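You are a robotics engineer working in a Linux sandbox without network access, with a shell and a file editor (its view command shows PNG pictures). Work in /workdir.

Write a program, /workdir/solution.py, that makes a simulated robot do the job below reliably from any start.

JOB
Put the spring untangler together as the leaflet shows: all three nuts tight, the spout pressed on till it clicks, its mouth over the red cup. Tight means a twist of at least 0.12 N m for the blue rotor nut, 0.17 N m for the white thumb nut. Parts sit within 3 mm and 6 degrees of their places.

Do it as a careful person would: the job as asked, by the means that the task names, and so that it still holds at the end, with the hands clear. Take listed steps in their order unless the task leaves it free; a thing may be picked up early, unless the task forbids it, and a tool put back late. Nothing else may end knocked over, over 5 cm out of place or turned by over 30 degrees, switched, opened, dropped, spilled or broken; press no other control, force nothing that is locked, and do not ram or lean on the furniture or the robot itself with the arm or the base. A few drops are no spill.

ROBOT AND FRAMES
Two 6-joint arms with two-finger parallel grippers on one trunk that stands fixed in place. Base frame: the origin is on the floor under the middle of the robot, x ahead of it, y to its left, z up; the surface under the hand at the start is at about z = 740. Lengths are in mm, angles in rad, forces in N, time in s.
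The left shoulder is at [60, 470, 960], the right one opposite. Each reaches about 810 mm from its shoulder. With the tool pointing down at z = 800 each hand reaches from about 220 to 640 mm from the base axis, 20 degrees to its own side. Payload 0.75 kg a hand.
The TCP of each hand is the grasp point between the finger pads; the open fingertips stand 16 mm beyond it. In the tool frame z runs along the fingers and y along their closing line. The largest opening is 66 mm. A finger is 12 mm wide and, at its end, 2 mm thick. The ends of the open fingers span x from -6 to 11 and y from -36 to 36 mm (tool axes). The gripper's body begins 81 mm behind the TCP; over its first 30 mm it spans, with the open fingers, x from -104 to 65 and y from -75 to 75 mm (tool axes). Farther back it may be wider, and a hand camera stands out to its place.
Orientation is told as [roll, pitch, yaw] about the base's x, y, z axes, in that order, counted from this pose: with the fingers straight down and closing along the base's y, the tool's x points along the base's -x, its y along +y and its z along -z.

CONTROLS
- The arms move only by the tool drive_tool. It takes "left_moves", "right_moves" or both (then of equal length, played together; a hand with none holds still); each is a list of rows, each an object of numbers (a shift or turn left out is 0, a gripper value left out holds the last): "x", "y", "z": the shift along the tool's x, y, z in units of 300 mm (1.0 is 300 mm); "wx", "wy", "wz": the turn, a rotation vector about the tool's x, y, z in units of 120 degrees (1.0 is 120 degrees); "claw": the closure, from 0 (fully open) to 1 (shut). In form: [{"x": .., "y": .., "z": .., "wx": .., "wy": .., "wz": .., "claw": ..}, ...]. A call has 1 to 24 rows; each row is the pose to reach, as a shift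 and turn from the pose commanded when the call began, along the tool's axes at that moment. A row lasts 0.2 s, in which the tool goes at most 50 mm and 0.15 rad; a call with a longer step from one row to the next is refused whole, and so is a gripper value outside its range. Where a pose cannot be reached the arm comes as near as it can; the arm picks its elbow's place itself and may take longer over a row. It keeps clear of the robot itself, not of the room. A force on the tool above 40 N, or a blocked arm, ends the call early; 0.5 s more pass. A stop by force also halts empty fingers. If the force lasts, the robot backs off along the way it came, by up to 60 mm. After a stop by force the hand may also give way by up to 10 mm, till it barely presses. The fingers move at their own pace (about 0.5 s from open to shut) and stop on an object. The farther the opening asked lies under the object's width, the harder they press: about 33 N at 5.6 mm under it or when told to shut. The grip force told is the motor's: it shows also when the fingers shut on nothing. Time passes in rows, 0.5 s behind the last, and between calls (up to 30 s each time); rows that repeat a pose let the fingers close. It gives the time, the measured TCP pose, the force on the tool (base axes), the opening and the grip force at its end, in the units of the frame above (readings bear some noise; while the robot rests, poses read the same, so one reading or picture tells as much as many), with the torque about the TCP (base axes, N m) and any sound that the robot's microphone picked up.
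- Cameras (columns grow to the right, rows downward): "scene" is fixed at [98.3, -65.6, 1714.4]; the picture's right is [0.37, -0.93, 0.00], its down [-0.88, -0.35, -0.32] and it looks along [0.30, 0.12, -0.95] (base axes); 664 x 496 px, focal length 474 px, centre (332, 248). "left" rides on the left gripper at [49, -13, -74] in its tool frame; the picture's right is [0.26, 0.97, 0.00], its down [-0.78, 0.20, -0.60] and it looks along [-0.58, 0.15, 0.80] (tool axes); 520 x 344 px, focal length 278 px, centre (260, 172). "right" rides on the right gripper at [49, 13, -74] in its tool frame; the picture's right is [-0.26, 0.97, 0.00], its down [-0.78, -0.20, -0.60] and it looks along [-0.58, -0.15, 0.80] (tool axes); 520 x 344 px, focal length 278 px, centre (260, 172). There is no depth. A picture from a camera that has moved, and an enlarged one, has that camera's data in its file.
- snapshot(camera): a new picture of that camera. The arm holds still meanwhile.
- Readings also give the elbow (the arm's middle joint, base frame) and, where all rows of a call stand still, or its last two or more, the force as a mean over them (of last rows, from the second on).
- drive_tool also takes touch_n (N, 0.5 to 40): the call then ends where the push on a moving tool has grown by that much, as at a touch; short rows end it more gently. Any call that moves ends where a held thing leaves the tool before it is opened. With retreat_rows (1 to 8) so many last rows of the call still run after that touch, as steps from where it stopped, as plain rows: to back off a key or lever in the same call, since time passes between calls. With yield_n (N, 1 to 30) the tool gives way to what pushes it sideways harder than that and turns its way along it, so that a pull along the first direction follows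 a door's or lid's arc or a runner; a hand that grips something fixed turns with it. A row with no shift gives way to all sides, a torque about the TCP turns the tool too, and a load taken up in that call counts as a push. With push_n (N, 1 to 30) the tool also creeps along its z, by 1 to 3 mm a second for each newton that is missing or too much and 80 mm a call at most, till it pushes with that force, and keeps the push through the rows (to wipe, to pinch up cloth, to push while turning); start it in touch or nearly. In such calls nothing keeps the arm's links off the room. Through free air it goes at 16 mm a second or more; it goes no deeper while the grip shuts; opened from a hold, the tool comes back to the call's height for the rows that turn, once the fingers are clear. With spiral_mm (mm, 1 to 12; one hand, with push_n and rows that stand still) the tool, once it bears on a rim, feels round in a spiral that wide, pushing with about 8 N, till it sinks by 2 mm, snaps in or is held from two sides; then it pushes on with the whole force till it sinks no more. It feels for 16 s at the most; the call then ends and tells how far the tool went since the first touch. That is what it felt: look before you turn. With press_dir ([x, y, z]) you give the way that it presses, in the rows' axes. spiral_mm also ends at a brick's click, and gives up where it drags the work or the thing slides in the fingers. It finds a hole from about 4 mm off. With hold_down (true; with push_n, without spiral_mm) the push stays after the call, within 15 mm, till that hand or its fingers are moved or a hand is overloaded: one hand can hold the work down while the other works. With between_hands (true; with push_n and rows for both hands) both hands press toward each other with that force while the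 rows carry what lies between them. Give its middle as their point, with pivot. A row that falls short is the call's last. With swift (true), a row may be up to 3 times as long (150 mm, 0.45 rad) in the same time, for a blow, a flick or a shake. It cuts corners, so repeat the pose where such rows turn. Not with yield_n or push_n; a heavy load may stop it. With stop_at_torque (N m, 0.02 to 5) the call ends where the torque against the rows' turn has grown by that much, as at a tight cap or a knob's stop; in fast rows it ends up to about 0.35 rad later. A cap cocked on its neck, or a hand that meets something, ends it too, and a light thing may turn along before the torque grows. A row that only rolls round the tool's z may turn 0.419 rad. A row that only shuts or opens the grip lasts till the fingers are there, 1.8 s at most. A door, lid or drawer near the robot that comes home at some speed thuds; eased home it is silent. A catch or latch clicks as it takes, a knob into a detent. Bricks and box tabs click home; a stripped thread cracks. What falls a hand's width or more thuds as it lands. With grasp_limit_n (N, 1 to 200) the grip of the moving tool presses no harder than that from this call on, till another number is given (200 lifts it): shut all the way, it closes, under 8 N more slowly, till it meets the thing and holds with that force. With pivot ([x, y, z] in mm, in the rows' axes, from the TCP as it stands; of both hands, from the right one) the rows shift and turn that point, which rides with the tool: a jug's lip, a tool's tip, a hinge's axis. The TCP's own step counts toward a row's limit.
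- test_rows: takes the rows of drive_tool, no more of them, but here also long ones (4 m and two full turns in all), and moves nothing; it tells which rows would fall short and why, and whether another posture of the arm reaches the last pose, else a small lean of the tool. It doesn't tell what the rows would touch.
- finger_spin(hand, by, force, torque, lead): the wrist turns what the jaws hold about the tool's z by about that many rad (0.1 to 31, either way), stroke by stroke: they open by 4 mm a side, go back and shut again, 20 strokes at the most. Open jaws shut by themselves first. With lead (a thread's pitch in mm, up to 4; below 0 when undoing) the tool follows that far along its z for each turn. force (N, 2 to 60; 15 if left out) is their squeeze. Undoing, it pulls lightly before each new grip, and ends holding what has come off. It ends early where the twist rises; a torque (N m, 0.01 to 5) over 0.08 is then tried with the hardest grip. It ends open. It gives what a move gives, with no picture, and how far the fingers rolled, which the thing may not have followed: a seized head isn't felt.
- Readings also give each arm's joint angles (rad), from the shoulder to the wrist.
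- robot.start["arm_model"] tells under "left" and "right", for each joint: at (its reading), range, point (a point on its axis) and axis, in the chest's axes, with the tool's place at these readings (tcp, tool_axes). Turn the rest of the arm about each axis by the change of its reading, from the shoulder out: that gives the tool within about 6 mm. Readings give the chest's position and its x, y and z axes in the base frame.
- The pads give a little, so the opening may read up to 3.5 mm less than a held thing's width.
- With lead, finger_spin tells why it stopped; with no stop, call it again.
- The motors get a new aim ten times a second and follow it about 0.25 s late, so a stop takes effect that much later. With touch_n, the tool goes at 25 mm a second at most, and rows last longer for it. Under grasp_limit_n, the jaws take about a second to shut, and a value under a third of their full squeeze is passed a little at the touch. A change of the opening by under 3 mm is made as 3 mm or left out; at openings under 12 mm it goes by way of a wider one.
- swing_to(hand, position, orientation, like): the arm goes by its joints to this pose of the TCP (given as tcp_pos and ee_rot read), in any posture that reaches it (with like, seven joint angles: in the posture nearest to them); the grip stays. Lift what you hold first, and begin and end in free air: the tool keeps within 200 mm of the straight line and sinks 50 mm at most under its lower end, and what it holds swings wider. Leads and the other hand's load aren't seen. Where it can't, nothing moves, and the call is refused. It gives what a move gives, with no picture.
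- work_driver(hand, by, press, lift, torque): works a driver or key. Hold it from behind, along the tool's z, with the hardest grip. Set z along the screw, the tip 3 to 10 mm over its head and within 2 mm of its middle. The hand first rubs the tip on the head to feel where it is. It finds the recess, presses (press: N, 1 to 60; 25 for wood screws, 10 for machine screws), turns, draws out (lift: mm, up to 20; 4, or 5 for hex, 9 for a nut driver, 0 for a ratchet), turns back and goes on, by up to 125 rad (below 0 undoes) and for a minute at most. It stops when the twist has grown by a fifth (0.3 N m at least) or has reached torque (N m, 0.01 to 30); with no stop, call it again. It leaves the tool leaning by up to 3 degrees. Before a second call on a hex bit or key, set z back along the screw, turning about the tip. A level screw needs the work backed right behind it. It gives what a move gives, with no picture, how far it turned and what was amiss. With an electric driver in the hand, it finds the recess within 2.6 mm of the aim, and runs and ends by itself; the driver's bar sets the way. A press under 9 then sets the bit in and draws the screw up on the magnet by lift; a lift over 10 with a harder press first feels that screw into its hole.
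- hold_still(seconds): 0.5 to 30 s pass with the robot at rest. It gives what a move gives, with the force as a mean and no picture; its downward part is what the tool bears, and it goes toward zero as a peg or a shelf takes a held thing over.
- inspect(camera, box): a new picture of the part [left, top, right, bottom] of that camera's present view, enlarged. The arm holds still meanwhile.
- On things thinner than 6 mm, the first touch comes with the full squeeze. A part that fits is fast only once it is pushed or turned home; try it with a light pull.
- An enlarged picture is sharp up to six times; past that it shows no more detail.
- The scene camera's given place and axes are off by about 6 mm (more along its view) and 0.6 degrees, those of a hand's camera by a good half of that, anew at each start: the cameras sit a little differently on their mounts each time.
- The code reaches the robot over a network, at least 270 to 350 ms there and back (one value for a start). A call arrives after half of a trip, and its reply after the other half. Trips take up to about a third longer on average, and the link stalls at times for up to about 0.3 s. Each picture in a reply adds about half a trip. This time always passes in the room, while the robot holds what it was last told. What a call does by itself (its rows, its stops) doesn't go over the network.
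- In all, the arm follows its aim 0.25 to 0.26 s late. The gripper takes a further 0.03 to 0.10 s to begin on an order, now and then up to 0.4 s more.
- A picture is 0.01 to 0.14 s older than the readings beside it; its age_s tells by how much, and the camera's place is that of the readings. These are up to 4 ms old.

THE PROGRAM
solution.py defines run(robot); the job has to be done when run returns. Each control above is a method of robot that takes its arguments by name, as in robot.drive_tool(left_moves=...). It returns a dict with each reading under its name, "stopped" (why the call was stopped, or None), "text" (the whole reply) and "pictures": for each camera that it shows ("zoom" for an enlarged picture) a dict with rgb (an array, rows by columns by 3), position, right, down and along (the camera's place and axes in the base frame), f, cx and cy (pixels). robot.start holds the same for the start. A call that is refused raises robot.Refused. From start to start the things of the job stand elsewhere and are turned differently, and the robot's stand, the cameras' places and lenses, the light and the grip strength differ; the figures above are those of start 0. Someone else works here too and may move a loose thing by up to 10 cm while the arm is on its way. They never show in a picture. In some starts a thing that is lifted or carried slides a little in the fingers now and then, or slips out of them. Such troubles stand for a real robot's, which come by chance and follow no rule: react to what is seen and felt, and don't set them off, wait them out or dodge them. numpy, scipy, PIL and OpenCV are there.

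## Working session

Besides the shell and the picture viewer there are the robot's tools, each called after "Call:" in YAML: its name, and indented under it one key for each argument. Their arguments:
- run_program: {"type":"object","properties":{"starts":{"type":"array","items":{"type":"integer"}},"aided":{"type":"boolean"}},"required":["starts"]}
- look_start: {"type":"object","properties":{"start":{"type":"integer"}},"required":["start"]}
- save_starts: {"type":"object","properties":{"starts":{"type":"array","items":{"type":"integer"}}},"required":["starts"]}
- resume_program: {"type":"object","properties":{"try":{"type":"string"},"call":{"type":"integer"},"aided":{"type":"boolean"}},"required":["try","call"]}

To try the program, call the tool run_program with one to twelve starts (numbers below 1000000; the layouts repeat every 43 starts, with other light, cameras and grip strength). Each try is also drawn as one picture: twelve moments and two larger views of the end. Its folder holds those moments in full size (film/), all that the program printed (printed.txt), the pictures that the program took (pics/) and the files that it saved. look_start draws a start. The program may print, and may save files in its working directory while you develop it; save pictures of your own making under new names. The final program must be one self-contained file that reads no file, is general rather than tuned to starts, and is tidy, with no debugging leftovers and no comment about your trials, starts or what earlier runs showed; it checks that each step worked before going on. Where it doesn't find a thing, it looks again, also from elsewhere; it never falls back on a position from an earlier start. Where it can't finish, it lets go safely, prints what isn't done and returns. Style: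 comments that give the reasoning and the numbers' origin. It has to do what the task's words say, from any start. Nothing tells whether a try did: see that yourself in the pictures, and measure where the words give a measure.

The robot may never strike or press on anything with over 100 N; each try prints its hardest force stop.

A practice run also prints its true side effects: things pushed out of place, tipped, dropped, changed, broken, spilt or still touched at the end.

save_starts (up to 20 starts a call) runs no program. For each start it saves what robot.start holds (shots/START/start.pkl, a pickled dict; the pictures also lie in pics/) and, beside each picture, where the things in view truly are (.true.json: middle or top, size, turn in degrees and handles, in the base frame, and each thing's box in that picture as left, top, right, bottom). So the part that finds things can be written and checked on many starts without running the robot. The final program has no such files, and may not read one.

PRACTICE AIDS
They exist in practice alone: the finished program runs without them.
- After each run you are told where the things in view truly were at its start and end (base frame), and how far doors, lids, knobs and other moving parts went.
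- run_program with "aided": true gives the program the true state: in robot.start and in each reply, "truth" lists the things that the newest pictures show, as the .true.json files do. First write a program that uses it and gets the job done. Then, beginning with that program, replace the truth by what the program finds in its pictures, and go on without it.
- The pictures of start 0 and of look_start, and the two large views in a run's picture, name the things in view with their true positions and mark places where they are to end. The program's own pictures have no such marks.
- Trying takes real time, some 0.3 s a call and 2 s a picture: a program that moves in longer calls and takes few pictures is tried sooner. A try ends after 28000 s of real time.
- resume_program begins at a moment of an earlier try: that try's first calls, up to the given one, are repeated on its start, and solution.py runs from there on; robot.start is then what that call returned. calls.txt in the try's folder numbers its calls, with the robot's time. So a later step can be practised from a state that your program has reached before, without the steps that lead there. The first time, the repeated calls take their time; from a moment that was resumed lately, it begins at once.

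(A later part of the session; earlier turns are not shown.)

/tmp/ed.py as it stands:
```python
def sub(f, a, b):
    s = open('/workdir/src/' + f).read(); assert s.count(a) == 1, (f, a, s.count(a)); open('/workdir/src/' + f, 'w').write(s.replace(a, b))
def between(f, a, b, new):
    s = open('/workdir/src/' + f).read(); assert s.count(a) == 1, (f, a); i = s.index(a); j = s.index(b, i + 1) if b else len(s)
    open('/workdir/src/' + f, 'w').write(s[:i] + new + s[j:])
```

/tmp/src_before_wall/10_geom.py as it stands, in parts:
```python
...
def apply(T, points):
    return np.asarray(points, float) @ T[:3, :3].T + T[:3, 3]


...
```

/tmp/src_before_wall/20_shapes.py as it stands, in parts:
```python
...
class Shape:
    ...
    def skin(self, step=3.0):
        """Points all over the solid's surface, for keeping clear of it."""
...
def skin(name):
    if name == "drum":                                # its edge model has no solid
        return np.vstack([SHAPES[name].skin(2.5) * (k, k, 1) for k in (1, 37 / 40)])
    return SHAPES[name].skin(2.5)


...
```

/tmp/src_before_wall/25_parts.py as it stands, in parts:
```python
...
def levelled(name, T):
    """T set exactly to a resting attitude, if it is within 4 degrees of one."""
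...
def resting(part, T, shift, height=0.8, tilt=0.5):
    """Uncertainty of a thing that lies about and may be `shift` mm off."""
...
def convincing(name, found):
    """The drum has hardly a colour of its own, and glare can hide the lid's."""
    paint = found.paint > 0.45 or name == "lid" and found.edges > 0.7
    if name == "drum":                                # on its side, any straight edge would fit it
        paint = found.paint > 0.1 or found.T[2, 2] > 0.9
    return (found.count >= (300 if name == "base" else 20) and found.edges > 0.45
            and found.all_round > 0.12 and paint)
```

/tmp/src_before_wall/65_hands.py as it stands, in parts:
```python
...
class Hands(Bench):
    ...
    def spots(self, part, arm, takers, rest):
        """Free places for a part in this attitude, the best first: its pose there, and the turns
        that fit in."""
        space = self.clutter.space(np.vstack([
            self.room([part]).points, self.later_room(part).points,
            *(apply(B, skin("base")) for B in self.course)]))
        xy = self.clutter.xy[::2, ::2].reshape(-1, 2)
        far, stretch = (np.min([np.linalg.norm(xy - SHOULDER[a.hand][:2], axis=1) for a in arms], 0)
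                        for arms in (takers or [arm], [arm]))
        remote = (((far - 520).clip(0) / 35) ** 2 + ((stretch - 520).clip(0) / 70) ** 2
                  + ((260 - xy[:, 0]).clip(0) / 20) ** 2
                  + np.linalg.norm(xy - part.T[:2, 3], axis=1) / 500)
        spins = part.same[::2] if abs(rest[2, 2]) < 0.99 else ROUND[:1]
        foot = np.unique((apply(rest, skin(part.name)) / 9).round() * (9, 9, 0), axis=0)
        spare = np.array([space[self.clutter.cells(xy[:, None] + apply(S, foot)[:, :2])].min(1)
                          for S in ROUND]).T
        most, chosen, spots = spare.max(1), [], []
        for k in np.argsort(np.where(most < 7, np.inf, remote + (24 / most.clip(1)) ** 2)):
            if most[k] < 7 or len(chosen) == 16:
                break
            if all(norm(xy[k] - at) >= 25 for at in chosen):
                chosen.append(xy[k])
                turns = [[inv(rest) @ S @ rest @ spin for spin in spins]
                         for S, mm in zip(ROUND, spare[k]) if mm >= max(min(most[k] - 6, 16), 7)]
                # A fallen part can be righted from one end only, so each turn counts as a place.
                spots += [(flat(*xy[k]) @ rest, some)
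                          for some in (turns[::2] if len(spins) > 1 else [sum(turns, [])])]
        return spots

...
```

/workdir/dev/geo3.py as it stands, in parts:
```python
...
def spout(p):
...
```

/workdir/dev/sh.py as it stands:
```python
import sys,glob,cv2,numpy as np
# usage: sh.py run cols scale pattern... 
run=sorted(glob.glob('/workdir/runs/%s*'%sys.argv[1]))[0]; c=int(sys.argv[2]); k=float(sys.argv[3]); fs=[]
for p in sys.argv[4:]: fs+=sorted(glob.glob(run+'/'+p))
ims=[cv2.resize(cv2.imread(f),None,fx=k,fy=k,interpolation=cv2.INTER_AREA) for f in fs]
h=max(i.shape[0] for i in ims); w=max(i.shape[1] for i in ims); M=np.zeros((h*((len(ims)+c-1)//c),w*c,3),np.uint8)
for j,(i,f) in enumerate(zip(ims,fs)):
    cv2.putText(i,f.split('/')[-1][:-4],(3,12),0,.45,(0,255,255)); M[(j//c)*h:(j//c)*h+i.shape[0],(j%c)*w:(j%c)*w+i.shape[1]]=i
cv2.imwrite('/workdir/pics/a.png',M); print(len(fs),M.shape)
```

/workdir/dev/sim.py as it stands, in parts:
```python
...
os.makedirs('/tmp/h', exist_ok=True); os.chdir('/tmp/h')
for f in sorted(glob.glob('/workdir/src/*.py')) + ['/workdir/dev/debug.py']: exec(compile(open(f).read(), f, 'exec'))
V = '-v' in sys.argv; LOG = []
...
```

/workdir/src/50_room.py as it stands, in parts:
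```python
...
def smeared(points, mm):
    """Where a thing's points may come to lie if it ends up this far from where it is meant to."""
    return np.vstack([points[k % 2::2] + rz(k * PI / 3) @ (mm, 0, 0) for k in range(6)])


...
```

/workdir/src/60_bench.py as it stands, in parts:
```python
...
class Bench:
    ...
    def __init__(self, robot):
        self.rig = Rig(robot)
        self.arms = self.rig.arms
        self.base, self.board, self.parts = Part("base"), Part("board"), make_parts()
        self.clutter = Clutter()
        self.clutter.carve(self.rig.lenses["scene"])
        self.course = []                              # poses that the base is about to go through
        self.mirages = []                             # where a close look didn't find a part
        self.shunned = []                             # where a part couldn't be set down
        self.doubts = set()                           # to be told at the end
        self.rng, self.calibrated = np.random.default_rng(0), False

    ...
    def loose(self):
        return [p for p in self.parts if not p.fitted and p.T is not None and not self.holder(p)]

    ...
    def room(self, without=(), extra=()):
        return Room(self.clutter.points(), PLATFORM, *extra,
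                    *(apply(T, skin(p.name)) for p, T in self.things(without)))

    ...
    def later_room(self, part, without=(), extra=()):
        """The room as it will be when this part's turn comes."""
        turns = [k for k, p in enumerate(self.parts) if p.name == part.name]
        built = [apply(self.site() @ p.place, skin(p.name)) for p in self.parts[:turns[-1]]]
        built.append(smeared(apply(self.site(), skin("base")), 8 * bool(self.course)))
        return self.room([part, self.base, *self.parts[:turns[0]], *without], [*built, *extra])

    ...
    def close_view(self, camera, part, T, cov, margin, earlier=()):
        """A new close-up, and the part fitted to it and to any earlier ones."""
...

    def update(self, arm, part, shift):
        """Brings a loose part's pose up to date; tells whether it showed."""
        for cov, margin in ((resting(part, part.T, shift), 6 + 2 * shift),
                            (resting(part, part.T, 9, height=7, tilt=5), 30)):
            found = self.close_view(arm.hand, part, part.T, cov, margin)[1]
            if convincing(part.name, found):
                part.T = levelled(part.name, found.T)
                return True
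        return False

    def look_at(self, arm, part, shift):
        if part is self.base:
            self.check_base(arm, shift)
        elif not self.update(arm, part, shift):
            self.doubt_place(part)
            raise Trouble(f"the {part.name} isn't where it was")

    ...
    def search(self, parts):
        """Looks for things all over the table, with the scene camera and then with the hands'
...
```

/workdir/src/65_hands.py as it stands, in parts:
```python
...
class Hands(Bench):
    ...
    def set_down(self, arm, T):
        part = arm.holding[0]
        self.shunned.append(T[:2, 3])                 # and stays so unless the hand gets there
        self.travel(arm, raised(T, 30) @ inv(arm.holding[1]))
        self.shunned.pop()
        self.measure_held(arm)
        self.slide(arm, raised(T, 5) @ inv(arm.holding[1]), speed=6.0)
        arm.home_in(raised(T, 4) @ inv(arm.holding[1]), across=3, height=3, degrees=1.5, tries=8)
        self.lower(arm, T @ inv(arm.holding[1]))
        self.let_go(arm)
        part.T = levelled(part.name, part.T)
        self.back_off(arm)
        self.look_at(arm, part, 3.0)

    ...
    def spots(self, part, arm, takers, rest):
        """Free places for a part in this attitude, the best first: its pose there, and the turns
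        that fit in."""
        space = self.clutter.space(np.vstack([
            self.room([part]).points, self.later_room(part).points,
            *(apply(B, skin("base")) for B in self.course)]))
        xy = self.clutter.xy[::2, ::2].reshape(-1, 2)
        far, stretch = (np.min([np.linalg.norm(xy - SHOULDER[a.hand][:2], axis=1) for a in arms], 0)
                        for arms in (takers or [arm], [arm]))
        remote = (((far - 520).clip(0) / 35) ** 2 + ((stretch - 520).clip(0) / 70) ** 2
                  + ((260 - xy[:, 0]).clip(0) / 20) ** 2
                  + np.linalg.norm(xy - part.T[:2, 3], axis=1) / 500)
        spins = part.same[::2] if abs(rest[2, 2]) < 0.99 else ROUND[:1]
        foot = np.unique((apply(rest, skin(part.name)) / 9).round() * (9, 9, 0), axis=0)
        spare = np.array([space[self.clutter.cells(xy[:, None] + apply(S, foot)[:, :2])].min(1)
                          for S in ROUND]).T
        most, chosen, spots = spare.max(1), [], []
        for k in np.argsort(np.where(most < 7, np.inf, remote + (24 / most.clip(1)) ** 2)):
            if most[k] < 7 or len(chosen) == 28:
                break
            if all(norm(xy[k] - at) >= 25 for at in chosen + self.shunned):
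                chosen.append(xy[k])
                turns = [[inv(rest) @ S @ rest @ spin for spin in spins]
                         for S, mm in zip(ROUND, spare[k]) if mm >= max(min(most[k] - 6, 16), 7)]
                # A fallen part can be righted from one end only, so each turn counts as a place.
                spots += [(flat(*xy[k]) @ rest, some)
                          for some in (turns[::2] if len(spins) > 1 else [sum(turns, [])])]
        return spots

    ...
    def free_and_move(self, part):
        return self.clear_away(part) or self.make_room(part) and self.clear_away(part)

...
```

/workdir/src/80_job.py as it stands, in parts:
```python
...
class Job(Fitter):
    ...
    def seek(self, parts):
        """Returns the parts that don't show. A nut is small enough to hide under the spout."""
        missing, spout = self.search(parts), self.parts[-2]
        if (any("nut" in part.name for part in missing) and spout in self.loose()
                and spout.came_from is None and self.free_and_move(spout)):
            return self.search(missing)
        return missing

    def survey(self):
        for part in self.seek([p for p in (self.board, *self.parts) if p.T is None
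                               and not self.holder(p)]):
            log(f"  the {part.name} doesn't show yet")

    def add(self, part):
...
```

```bash
cd /workdir && cat dev/tr.sh; dev/tr.sh 049_start33 200 262 | cut -c1-150 | grep -v "home \|drive" | head -70; python3 dev/sh.py 049_start33 2 1.0 'film/05*' 'film/06*'; ls runs/049_start33/film
```

```text
#!/bin/bash
# tr.sh run from to [every]
awk -F'[][]' -v a=$2 -v b=$3 '($2>=a && $2<=b)' /workdir/runs/$1/trace.txt | sed "s/drive //; s/grasp_limit_n/g/; s/stop_at_torque/st/; s/the torque grew.*/TQ/; s/  */ /g; s/\[ /[/g" | grep -v TEXT | cut -c1-170 | awk -v n=${4:-1} 'NR%n==0 || n==1'
[200] fit white nut right f1677 e0.00 p0.00 a0.00 n0 [1.51 -1.7 -2.16] [1.07 0.62 0. ] [386.65 -96.64 750.59] 0.1s
[201] fit white nut right f1677 e0.00 p0.00 a0.00 n0 [0.3 2.9 -0.97] [2.43 0.13 0. ] [397.1 -108.64 751.8 ] 0.1s
[202] fit white nut right f1661 e0.22 p0.76 a0.16 n134 [3.12 -2.82 2.25] [0.54 0.42 0. ] [398.6 -339.45 742.25] 0.2s
[202] # moving the spout with the right hand
[203] r 2 [298.6 -119.7 999. ] F [2.5 5.3 0.6] M [-0.05 0.06 -0.02] o 66.0 0.0 {'g': 200} 
[204] r 24 [359.5 -96.3 890.1] F [-6.7 -6.7 0. ] M [0.12 -0.14 0.07] o 66.0 0.1 
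[205] r 11 [383.1 -96.9 837.3] F [-6.3 -7. 0.1] M [0.06 -0.09 -0.05] o 66.0 0.0 
[207] fit spout right f582 e0.34 p1.00 a0.23 n185 [-1.44 6.56 1.08] [3.35 6.79 -22.65] [382.23 -50.05 756.24] 0.1s
[208] fit spout right f453 e0.49 p1.00 a0.31 n185 [-0.61 7.72 2.06] [3.78 9.92 -29.97] [381.66 -50.63 757.77] 0.1s
[209] r 2 [383.6 -96.5 837.5] F [-5.5 -4.9 1. ] M [0.04 -0.12 -0.01] o 29.1 0.1 
[210] r 8 [408.1 -127.5 815.8] F [0.1 -0.5 1.8] M [-0.1 0.06 0.08] o 29.1 0.0 
[211] r 5 [394.5 -114.8 789.3] F [1.4 0.5 3. ] M [-0.11 0.14 0.12] o 29.1 0.1 
[212] r 1 [392.8 -115. 786.7] F [-2.2 -2.5 2.8] M [0.01 0.08 0.06] o 29.1 0.1 
[213] r 1 [392.7 -114.8 787.9] F [9.8 6.2 -4.4] M [-0.03 0.16 0.07] o 29.1 0.0 
[214] fit spout right f605 e0.29 p0.89 a0.20 n153 [-0.7 0.86 1.13] [3.07 2.59 -1.5 ] [380.8 -52.16 762.06] 0.1s
[215] fit spout right f375 e0.87 p0.99 a0.77 n159 [2.51 11.97 3.04] [29.62 -0.16 -5.77] [382.88 -55.98 772.95] 0.1s
[216] r 24 [381.1 -109.7 763.8] F [4.5 2.7 -3.4] M [0.06 0.13 0.2 ] o 29.1 0.1 
[217] r 4 [380.3 -110.9 762.8] F [1. -2.9 6.8] M [-0.09 0.34 0.17] o 29.2 0.3 
[218] r 1 [380.4 -110.8 762.8] F [0.3 -5.3 9.3] M [-0.09 0.33 0.23] o 29.6 1.8 
[219] r 1 [381.5 -110.1 762.9] F [0.3 -5. 8.6] M [-0.12 0.33 0.22] o 29.4 1.5 
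[220] r 1 [381.4 -110.1 763. ] F [-1. -6.9 8.4] M [-0.16 0.33 0.16] o 29.6 1.8 
[221] r 1 [381.4 -110. 763. ] F [-3.5 -7.7 9.7] M [-0.11 0.35 0.23] o 29.6 2.1 
[222] r 1 [381.8 -109.7 763. ] F [-3. -7.3 8.9] M [0. 0.37 0.12] o 29.6 1.1 
[223] r 1 [381.6 -109.8 762.9] F [-1.3 -4. 9.4] M [-0.01 0.3 0.05] o 29.1 0.2 
[224] r 1 [381.4 -109.7 762.9] F [-1.7 -5.2 9.8] M [-0.02 0.31 0.11] o 29.1 0.2 
[225] r 1 [381.5 -109.6 762.9] F [-3.7 -6. 9.9] M [0.01 0.34 0.12] o 29.1 0.4 
[226] r 1 [381.5 -109.6 762.7] F [-2.4 -5.7 9.7] M [-0.03 0.43 0.09] o 29.1 0.2 
[227] r 1 [381.5 -109.6 762.7] F [-2.9 -6.6 12.3] M [-0.1 0.36 0.12] o 29.2 0.8 
[228] r 1 [381.5 -109.5 762.8] F [0.6 -4.6 8.3] M [-0.06 0.36 0.13] o 29.2 0.6 
[229] r 1 [381.3 -109.6 762.7] F [2.1 -2.9 8.2] M [-0.08 0.31 0.22] o 29.1 0.5 
[230] r 1 [381.3 -109.6 762.8] F [-1.4 -4.4 7.9] M [0.02 0.35 0.14] o 29.1 0.1 
[231] r 1 [381.3 -109.6 762.8] F [-1.5 -4.7 7.7] M [0.04 0.31 0.1 ] o 29.1 0.5 
[232] r 1 [381.3 -109.8 762.7] F [-2.7 -4.7 6.7] M [0.02 0.12 0.08] o 28.7 0.1 
[233] r 1 [381.2 -109.6 762.8] F [-2.4 -4.6 8.5] M [-0.22 0.04 -0.06] o 29.1 0.3 
[234] r 1 [381.1 -109.7 762.7] F [-2. -4.2 7.3] M [0.07 0.18 0.04] o 28.7 0.0 
[235] r 1 [379. -106. 763.2] F [-0.4 -0.5 3.2] M [0.08 0.11 0.15] o 29.1 0.0 
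[236] r 1 [379.2 -106.3 762.8] F [-0.6 -0.4 4.3] M [0.09 0.07 0.01] o 28.7 0.0 
[237] r 1 [378.1 -108. 763. ] F [-3. 0.8 3.1] M [-0.01 -0.09 -0.19] o 28.6 0.1 
[238] r 1 [378.8 -107.5 763. ] F [-4.4 -4.1 10.3] M [0.02 0.4 0.19] o 29.4 1.3 
[239] r 1 [378.8 -107.6 762.9] F [-5.9 -4.6 11.3] M [-0.07 0.31 -0.02] o 29.4 1.4 
[240] r 1 [378.8 -107.5 762.9] F [-6.7 -5.1 11.9] M [-0.07 0.28 0.01] o 29.4 1.1 
[241] r 1 [379. -107.6 762.9] F [-2.9 -2.9 11.7] M [-0.07 0.51 0.22] o 29.6 2.0 
[242] r 1 [378.7 -107.6 762.8] F [-6.5 -4.3 11.4] M [-0.02 0.36 0.1 ] o 29.2 0.9 
[243] r 2 [381.3 -108.6 761.6] F [-3.5 -1.6 6.5] M [0.16 0.1 0.07] o 13.6 33.2 {'g': 200} 
[244] r 5 [386.5 -112.8 772.5] F [5.5 4.6 -6.3] M [-0.07 -0.13 -0.17] o 13.6 33.0 
[245] r 6 [383.5 -108. 801.2] F [5.9 4.4 -5.4] M [-0.05 -0.14 -0.15] o 13.6 32.6 
[246] fit spout right f498 e0.81 p0.70 a0.62 n78 [0.6 -1.47 0.86] [0.68 1.13 0.18] [385.1 -55.43 810.93] 0.1s
[247] r 7 [385.3 -99.1 791.1] F [-6.5 -5.6 1.5] M [0.09 -0.16 -0.06] o 13.6 32.9 
[248] fit spout right f487 e0.83 p0.63 a0.69 n77 [-0.12 0.51 0.38] [0.4 -0.06 -0.06] [379.32 -47.07 781.02] 0.1s
[249] r 7 [383.4 -96.9 768. ] F [-6.4 -4.8 3. ] M [0.01 0.22 0.03] o 13.6 33.2 
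[250] r 5 [385.1 -97.8 762.2] F [-6. -4.8 5.4] M [0.08 0.17 0.13] o 13.6 32.9 
[251] r 1 [386.5 -96.9 763.8] F [-5.6 -5. 0.7] M [0.12 -0.14 -0.13] o 13.6 32.9 
[252] r 2 [386.6 -96.8 763.9] F [-0.5 -1.8 0.7] M [-0.02 0.05 0.06] o 28.6 0.1 {'g': 200} 
[253] r 7 [394.8 -103.2 779.2] F [4.7 4. -4.9] M [0.08 -0.16 -0.12] o 28.6 0.1 
[254] r 5 [408. -117.3 805.5] F [0.7 0.4 -5.1] M [0.07 -0.13 -0.15] o 28.6 0.0 
[255] fit spout right f597 e0.80 p0.96 a0.60 n165 [0.26 2.55 -0.85] [1.63 1.07 -0.65] [380.21 -45.07 753.44] 0.1s
[256] r 24 [253.2 -395.2 1102.5] F [3.8 1.9 3.7] M [0.11 -0.11 0.02] o 28.6 0.0 
[257] r 1 [250.6 -398.9 1102.3] F [5.3 1.6 2.8] M [0.12 -0.2 0.04] o 28.6 0.1 
2 (400, 1280, 3)
00_0s.png
01_52s.png
02_132s.png
03_209s.png
04_329s.png
05_633s.png
06_786s.png
07_1079s.png
08_1328s.png
09_1639s.png
10_2245s.png
11_2485s.png
```

View /workdir/pics/a.png

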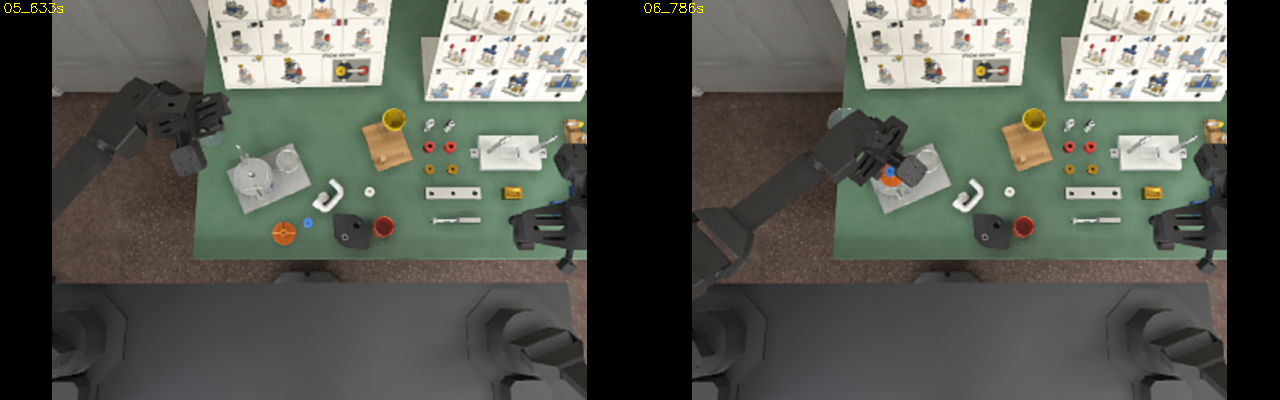

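```bash
cd /workdir && grep "fit spout" runs/049_start33/trace.txt | head -12 | cut -c1-150; echo; grep "fit spout" runs/049_start76/trace.txt | head -12 | cut -c1-150; ls runs/049_start33/fits | grep spout | head -12 | tr '\n' ' '; python3 dev/sh.py 049_start33 4 0.62 'fits/01[0-9][0-9]_spout.jpg' 'fits/02[0-5][0-9]_spout.jpg'
```

```text
[104]    fit spout scene f2995 e0.65 p1.00 a0.49 n187 [ 2.75 -4.61 -3.69] [-10.24  -9.94  27.19] [385.41 -53.76 746.25] 0.2s
[105]    fit spout scene f2968 e0.66 p1.00 a0.47 n187 [1.36 4.79 1.5 ] [-0.15  0.17 -0.71] [385.85 -53.75 744.22] 0.3s
[106]    fit spout scene f2968 e0.44 p0.93 a0.38 n186 [ 0.84 -5.88 -2.35] [15.23  0.05 19.87] [ 423.08 -100.72  756.82] 0.3s
[107]    fit spout scene f2965 e0.47 p1.00 a0.41 n186 [-1.06  2.58  0.39] [ 4.09  0.54 -0.51] [ 423.47 -102.81  755.45] 0.1s
[108]    fit spout scene f2965 e0.29 p1.00 a0.11 n201 [-9.14 -1.42  4.04] [-16.59   0.56   1.07] [483.7  -84.79 759.96] 0.3s
[109]    fit spout scene f2965 e0.20 p1.00 a0.06 n188 [ 0.14 -1.04 -1.67] [-3.35 -1.46 -0.07] [482.89 -84.71 757.06] 0.3s
[110]    fit spout scene f2965 e0.23 p1.00 a0.08 n188 [ 8.28  3.45 -0.18] [19.54 -4.25  1.34] [475.6  -23.1  757.17] 0.3s
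[111]    fit spout scene f2965 e0.22 p1.00 a0.12 n185 [-0.16 -0.45 -0.98] [ 3.99 -1.18  0.36] [474.45 -23.19 757.42] 0.2s
[112]    fit spout scene f2965 e0.59 p1.00 a0.29 n32 [-12.45  -8.43  -6.48] [-25.57   8.22  63.07] [562.57 -72.41 753.1 ] 0.2s
[113]    fit spout scene f2965 e0.00 p0.00 a0.00 n0 [  1.55  -5.04 -10.07] [-0.47 -4.09  6.69] [553.1  -67.61 747.8 ] 0.1s
[114]    fit spout scene f2965 e0.27 p1.00 a0.20 n197 [ 1.33 -0.52  4.2 ] [40.68  1.79 13.94] [ 383.28 -394.12  750.4 ] 0.1s
[115]    fit spout scene f2968 e0.30 p0.97 a0.17 n193 [ 1.72  3.03 -0.02] [ 8.29 -2.09 -1.22] [ 384.99 -392.51  754.52] 0.1s

[104]    fit spout scene f3027 e0.75 p1.00 a0.62 n209 [-3.52 32.4  -0.16] [21.99 -2.95 -7.71] [379.71 -52.46 783.5 ] 0.4s
[105]    fit spout scene f3027 e0.62 p1.00 a0.45 n209 [-2.95  6.2  -1.95] [-0.98  0.6   1.88] [382.09 -53.69 768.24] 0.4s
[106]    fit spout scene f3027 e0.40 p0.98 a0.35 n187 [-0.45 -6.29 -1.24] [21.97  0.29 17.61] [ 423.05 -102.42  757.29] 0.1s
[107]    fit spout scene f3027 e0.40 p1.00 a0.35 n186 [-1.45 -1.49  2.18] [7.86 2.76 5.57] [ 422.85 -104.11  757.18] 0.2s
[108]    fit spout scene f3027 e0.24 p1.00 a0.10 n198 [-8.74  2.2   3.53] [-14.66  -0.12  -4.87] [483.72 -83.78 763.56] 0.4s
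[109]    fit spout scene f3058 e0.18 p1.00 a0.07 n182 [ 1.17 -1.24 -1.31] [-2.94  0.31  0.48] [483.8  -82.69 758.25] 0.1s
[110]    fit spout scene f3030 e0.27 p1.00 a0.09 n196 [6.86 5.72 0.82] [13.03 -3.79 -6.17] [476.84 -20.99 754.97] 0.2s
[111]    fit spout scene f3027 e0.23 p1.00 a0.10 n187 [1.   0.29 0.15] [3.98 0.5  2.19] [477.35 -21.91 754.53] 0.2s
[112]    fit spout scene f3030 e0.19 p0.97 a0.12 n206 [ 2.52 -6.24  5.9 ] [32.98  8.88 17.88] [ 384.98 -393.18  744.63] 0.2s
[113]    fit spout scene f3027 e0.21 p0.91 a0.15 n197 [-0.13  4.22  6.55] [17.95  5.93  2.53] [ 392.59 -392.52  745.61] 0.2s
[114]    fit spout scene f3027 e0.31 p0.81 a0.05 n67 [-14.59  -2.79  -6.37] [-30.74   0.47  24.45] [563.56 -73.8  758.83] 0.3s
[115]    fit spout scene f3027 e0.46 p0.88 a0.14 n61 [-2.21 -0.95 -1.02] [-5.14 -3.11 11.95] [566.43 -72.78 754.43] 0.2s
0104_spout.jpg 0105_spout.jpg 0106_spout.jpg 0107_spout.jpg 0108_spout.jpg 0109_spout.jpg 0110_spout.jpg 0111_spout.jpg 0112_spout.jpg 0113_spout.jpg 0114_spout.jpg 0115_spout.jpg 19 (1540, 1648, 3)
```

View /workdir/pics/a.png

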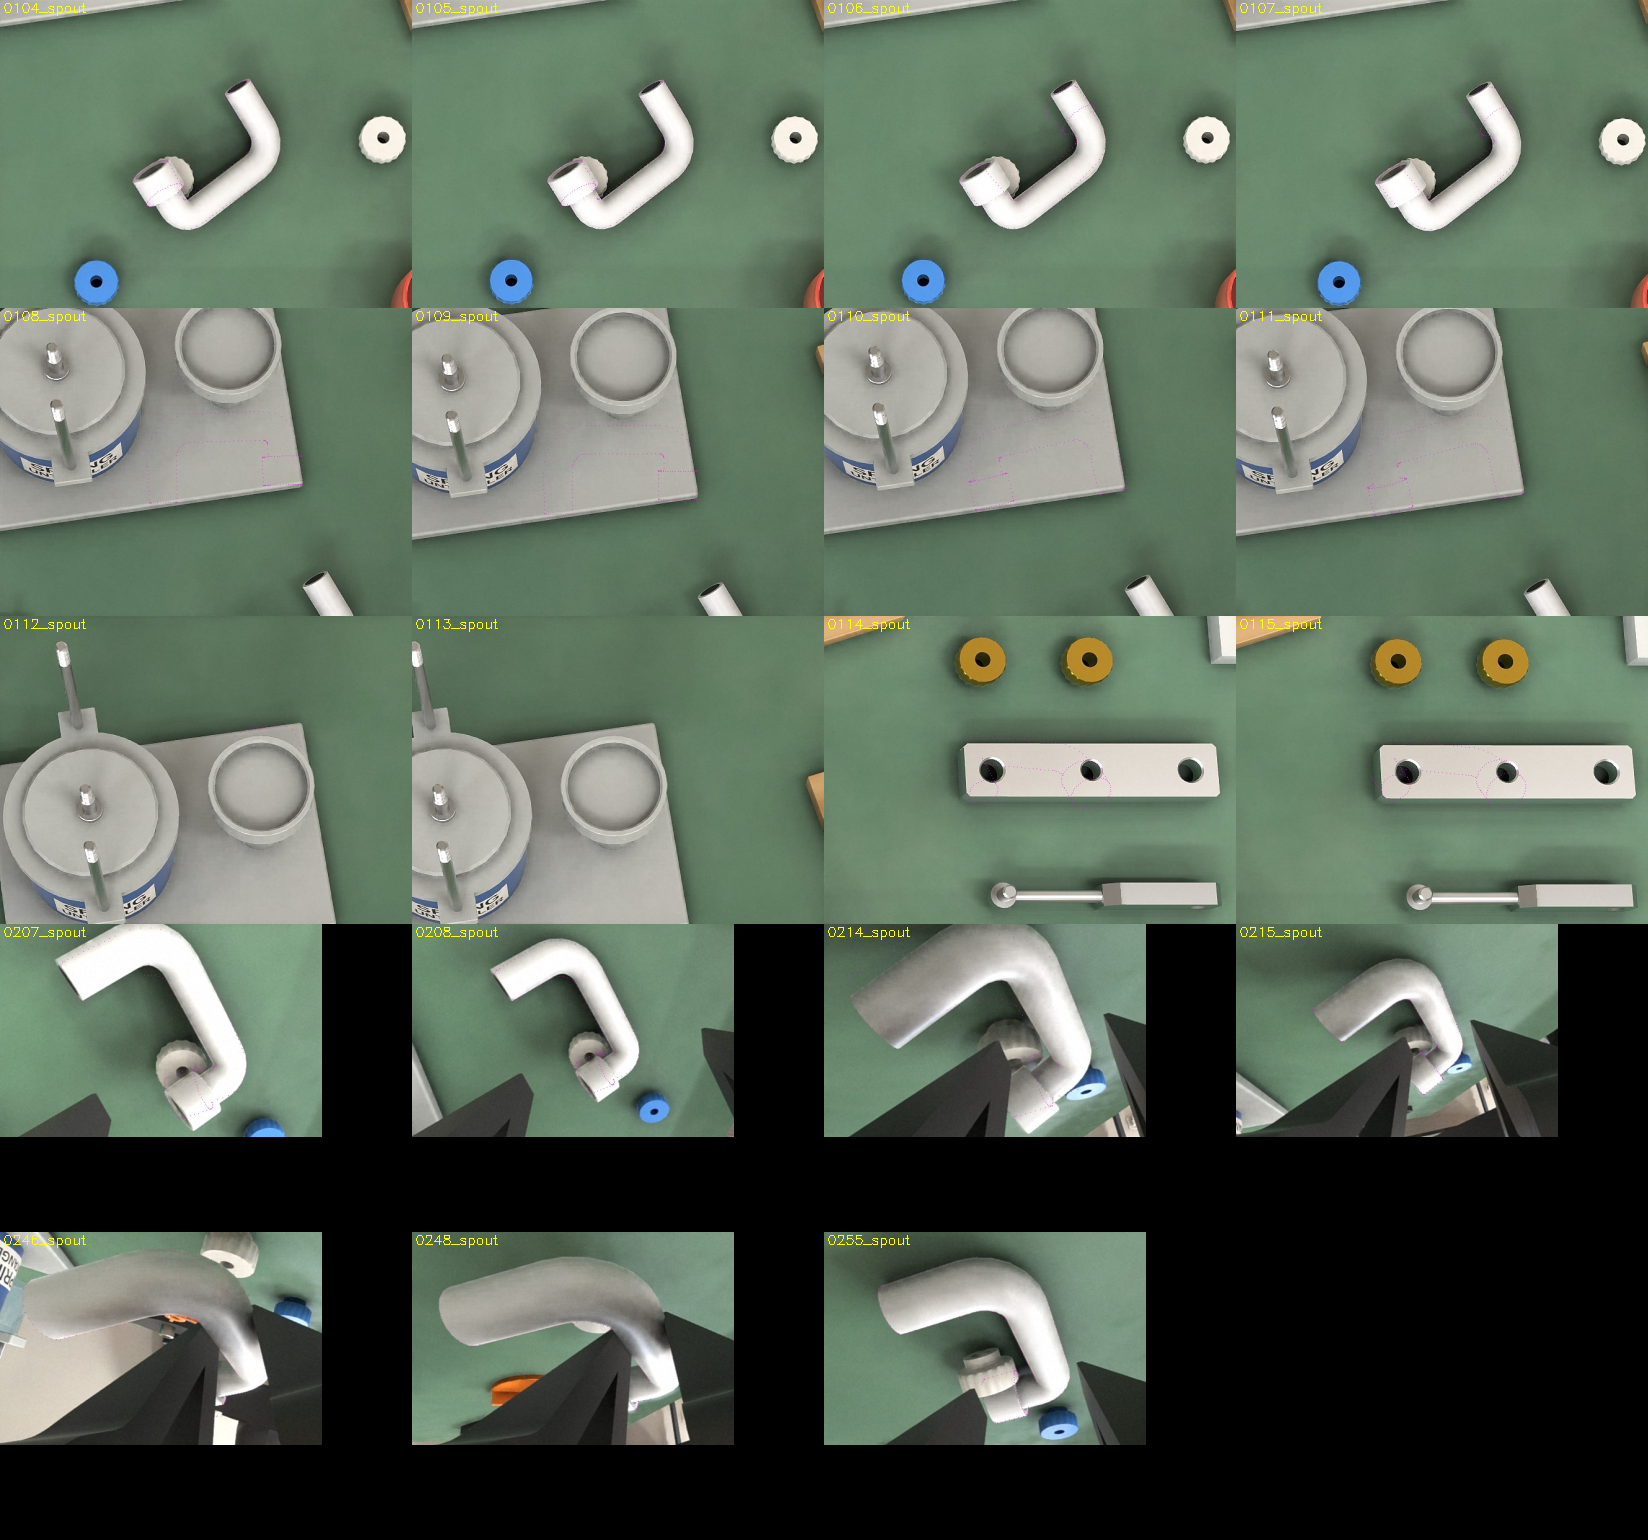

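```bash
cd /workdir && python3 - <<'E'
import glob,re,numpy as np
es=[]
for f in sorted(glob.glob('runs/0[34]*/trace.txt')):
    for l in open(f):
        m=re.match(r'\[(\d+)\]\s+fit spout (left|right) f(\d+) e([\d.]+) p([\d.]+) a([\d.]+) n(\d+) .*\[\s*([-\d.]+)\s+([-\d.]+)\s+([-\d.]+)\s*\] [\d.]+s',l)
        if m and float(m[10])<778 and int(m[3])<1000 and float(m[4])>0.45: es.append((float(m[4]),f.split('/')[1],m[1]))
e=np.array([x[0] for x in es]); print(len(e),np.quantile(e,[.01,.03,.1,.25,.5,.9])); print(sorted(es)[:25])
E
grep "fit spout" runs/049_start76/trace.txt | sed -n 13,24p | cut -c1-150
```

```text
196 [0.6995 0.73   0.775  0.8    0.83   0.95  ]
[(0.49, '049_start33', '208'), (0.69, '038_start3', '965'), (0.7, '042_start94', '843'), (0.71, '037_start72', '278'), (0.71, '039_start94', '843'), (0.73, '038_start108', '356'), (0.73, '049_start34', '797'), (0.74, '037_start21', '511'), (0.74, '037_start72', '275'), (0.74, '043_start160', '229'), (0.75, '037_start52', '793'), (0.76, '037_start65', '422'), (0.76, '040_start94', '840'), (0.76, '041_start94', '840'), (0.77, '037_start52', '796'), (0.77, '038_start11', '285'), (0.77, '038_start94', '840'), (0.77, '039_start94', '840'), (0.77, '042_start94', '840'), (0.77, '049_start76', '622'), (0.78, '037_start21', '491'), (0.78, '037_start72', '456'), (0.78, '038_start108', '999'), (0.78, '038_start110', '364'), (0.78, '038_start65', '518')]
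[211]    fit spout right f566 e0.81 p1.00 a0.57 n165 [-2.16  5.7  -0.75] [ 2.   -0.35 -1.45] [380.35 -53.78 774.6 ] 0.1s
[214]    fit spout right f546 e0.82 p1.00 a0.57 n167 [-1.04  2.65  0.03] [0.4  0.1  0.04] [380.44 -53.54 774.07] 0.1s
[221]    fit spout right f430 e0.81 p0.96 a0.64 n143 [-0.7   2.16  0.25] [-0.06 -0.24  0.19] [379.16 -53.37 810.15] 0.1s
[223]    fit spout right f428 e0.80 p0.92 a0.61 n143 [-0.88  1.17  0.25] [-0.19 -0.01  0.4 ] [359.55 -89.88 781.95] 0.1s
[232]    fit spout right f571 e0.78 p1.00 a0.60 n184 [-0.37  3.51  0.91] [ 1.11  1.8  -1.51] [362.12 -88.05 755.02] 0.1s
[622]    fit spout right f580 e0.77 p1.00 a0.65 n191 [ 0.46  1.56 -1.84] [-1.2  -0.59 -1.23] [360.97 -86.29 754.8 ] 0.1s
[627]    fit spout right f533 e0.79 p1.00 a0.57 n161 [-0.06  0.35  0.05] [1.31 0.25 0.92] [361.37 -86.43 754.18] 0.1s
[635]    fit spout right f425 e0.77 p0.83 a0.60 n136 [ 0.37  0.03 -0.84] [0.52 0.14 0.49] [361.52 -86.68 790.6 ] 0.1s
[637]    fit spout right f422 e0.85 p0.86 a0.72 n136 [ 0.64 -0.06  0.22] [-0.02  0.01  0.16] [ 351.16 -128.68  778.63] 0.1s
[646]    fit spout right f582 e0.82 p1.00 a0.59 n187 [0.71 1.53 0.84] [ 1.09 -0.15 -0.87] [ 351.77 -126.92  754.47] 0.1s
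[982]    fit spout right f525 e0.80 p1.00 a0.68 n182 [2.58 0.21 1.72] [1.41 0.02 1.44] [ 350.45 -123.97  754.13] 0.1s
[986]    fit spout right f529 e0.82 p1.00 a0.70 n150 [-0.13  0.22  0.58] [ 0.37  0.33 -0.36] [ 351.35 -124.03  753.57] 0.1s
```

```bash
cd /workdir && cat > /tmp/e5.py <<'E'
import sys; sys.path.insert(0, '/workdir/dev')
from ed import *
f = '65_hands.py'
sub(f, '''        self.shunned.append(T[:2, 3])                 # and stays so unless the hand gets there
''', '''        self.shunned.append(apply(T, skin(part.name)))                # unless the hand gets there
''')
sub(f, "for at in chosen + self.shunned):", "for at in chosen):")
sub(f, '''            self.room([part]).points, self.later_room(part).points,
''', '''            self.room([part]).points, self.later_room(part).points, *self.shunned,
''')
f = '60_bench.py'
sub(f, "# where a part couldn't be set down", "# points where nothing is to be set down")
between(f, '''    def update(self, arm, part, shift):''', '''    def look_at(self''', '''    def update(self, arm, part, shift):
        """Brings a loose part's pose up to date; tells whether it showed."""
        # A propped spout is tilted far, and its fit takes several rounds to get there.
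        rounds, good = (4, 0.65) if part.name == "spout" else (2, 0.0)
        cov, margin, best = resting(part, part.T, shift), 6 + 2 * shift, 0.0
        for _ in range(rounds):
            found = self.close_view(arm.hand, part, part.T, cov, margin)[1]
            if convincing(part.name, found) and found.edges > best:
                part.T, best = levelled(part.name, found.T), found.edges
            if best > good:
                break
            cov, margin = resting(part, part.T, 9, height=7, tilt=5), 30
        return best > 0

''')
f = '80_job.py'
between(f, '''        missing, spout = self.search(parts), self.parts[-2]''', '''    def survey(self''', '''        missing, spout = self.search(parts), self.parts[-2]
        if (any("nut" in part.name for part in missing) and spout in self.loose()
                and spout.came_from is None):
            self.shunned.append(smeared(apply(spout.T, skin("spout")), 25))
            moved = self.free_and_move(spout)
            self.shunned.pop()
            if moved:
                return self.search(missing)
        return missing

''')
E
python3 /tmp/e5.py; export OMP_NUM_THREADS=1 OPENBLAS_NUM_THREADS=1; python3 dev/sim.py 301 324 33 127| cut -c1-300; ./build.sh dev/full.py; awk 'length>100 && !/#DEV$/ {print FILENAME": "FNR}' src/*.py
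```

```text
301 ok 26s [-92 -40] right the shaft | wn,spout,rotor,lid,wn TROUBLE the left arm has no clear way ['put_away', 'set_down', 'set_down']
324 ok 27s [-77 -64] right the shaft | spout,rotor,rotor,rotor,wn,wn,wn 
33 FAIL 13s [-127   98] left the shaft | rotor,lid,wn,spout TROUBLE the white nut is nowhere to be seen
127 ok 16s [-50  98] left the shaft | lid,wn,wn 
ok 3 of 4 moves 4.8
3118 solution.py
```

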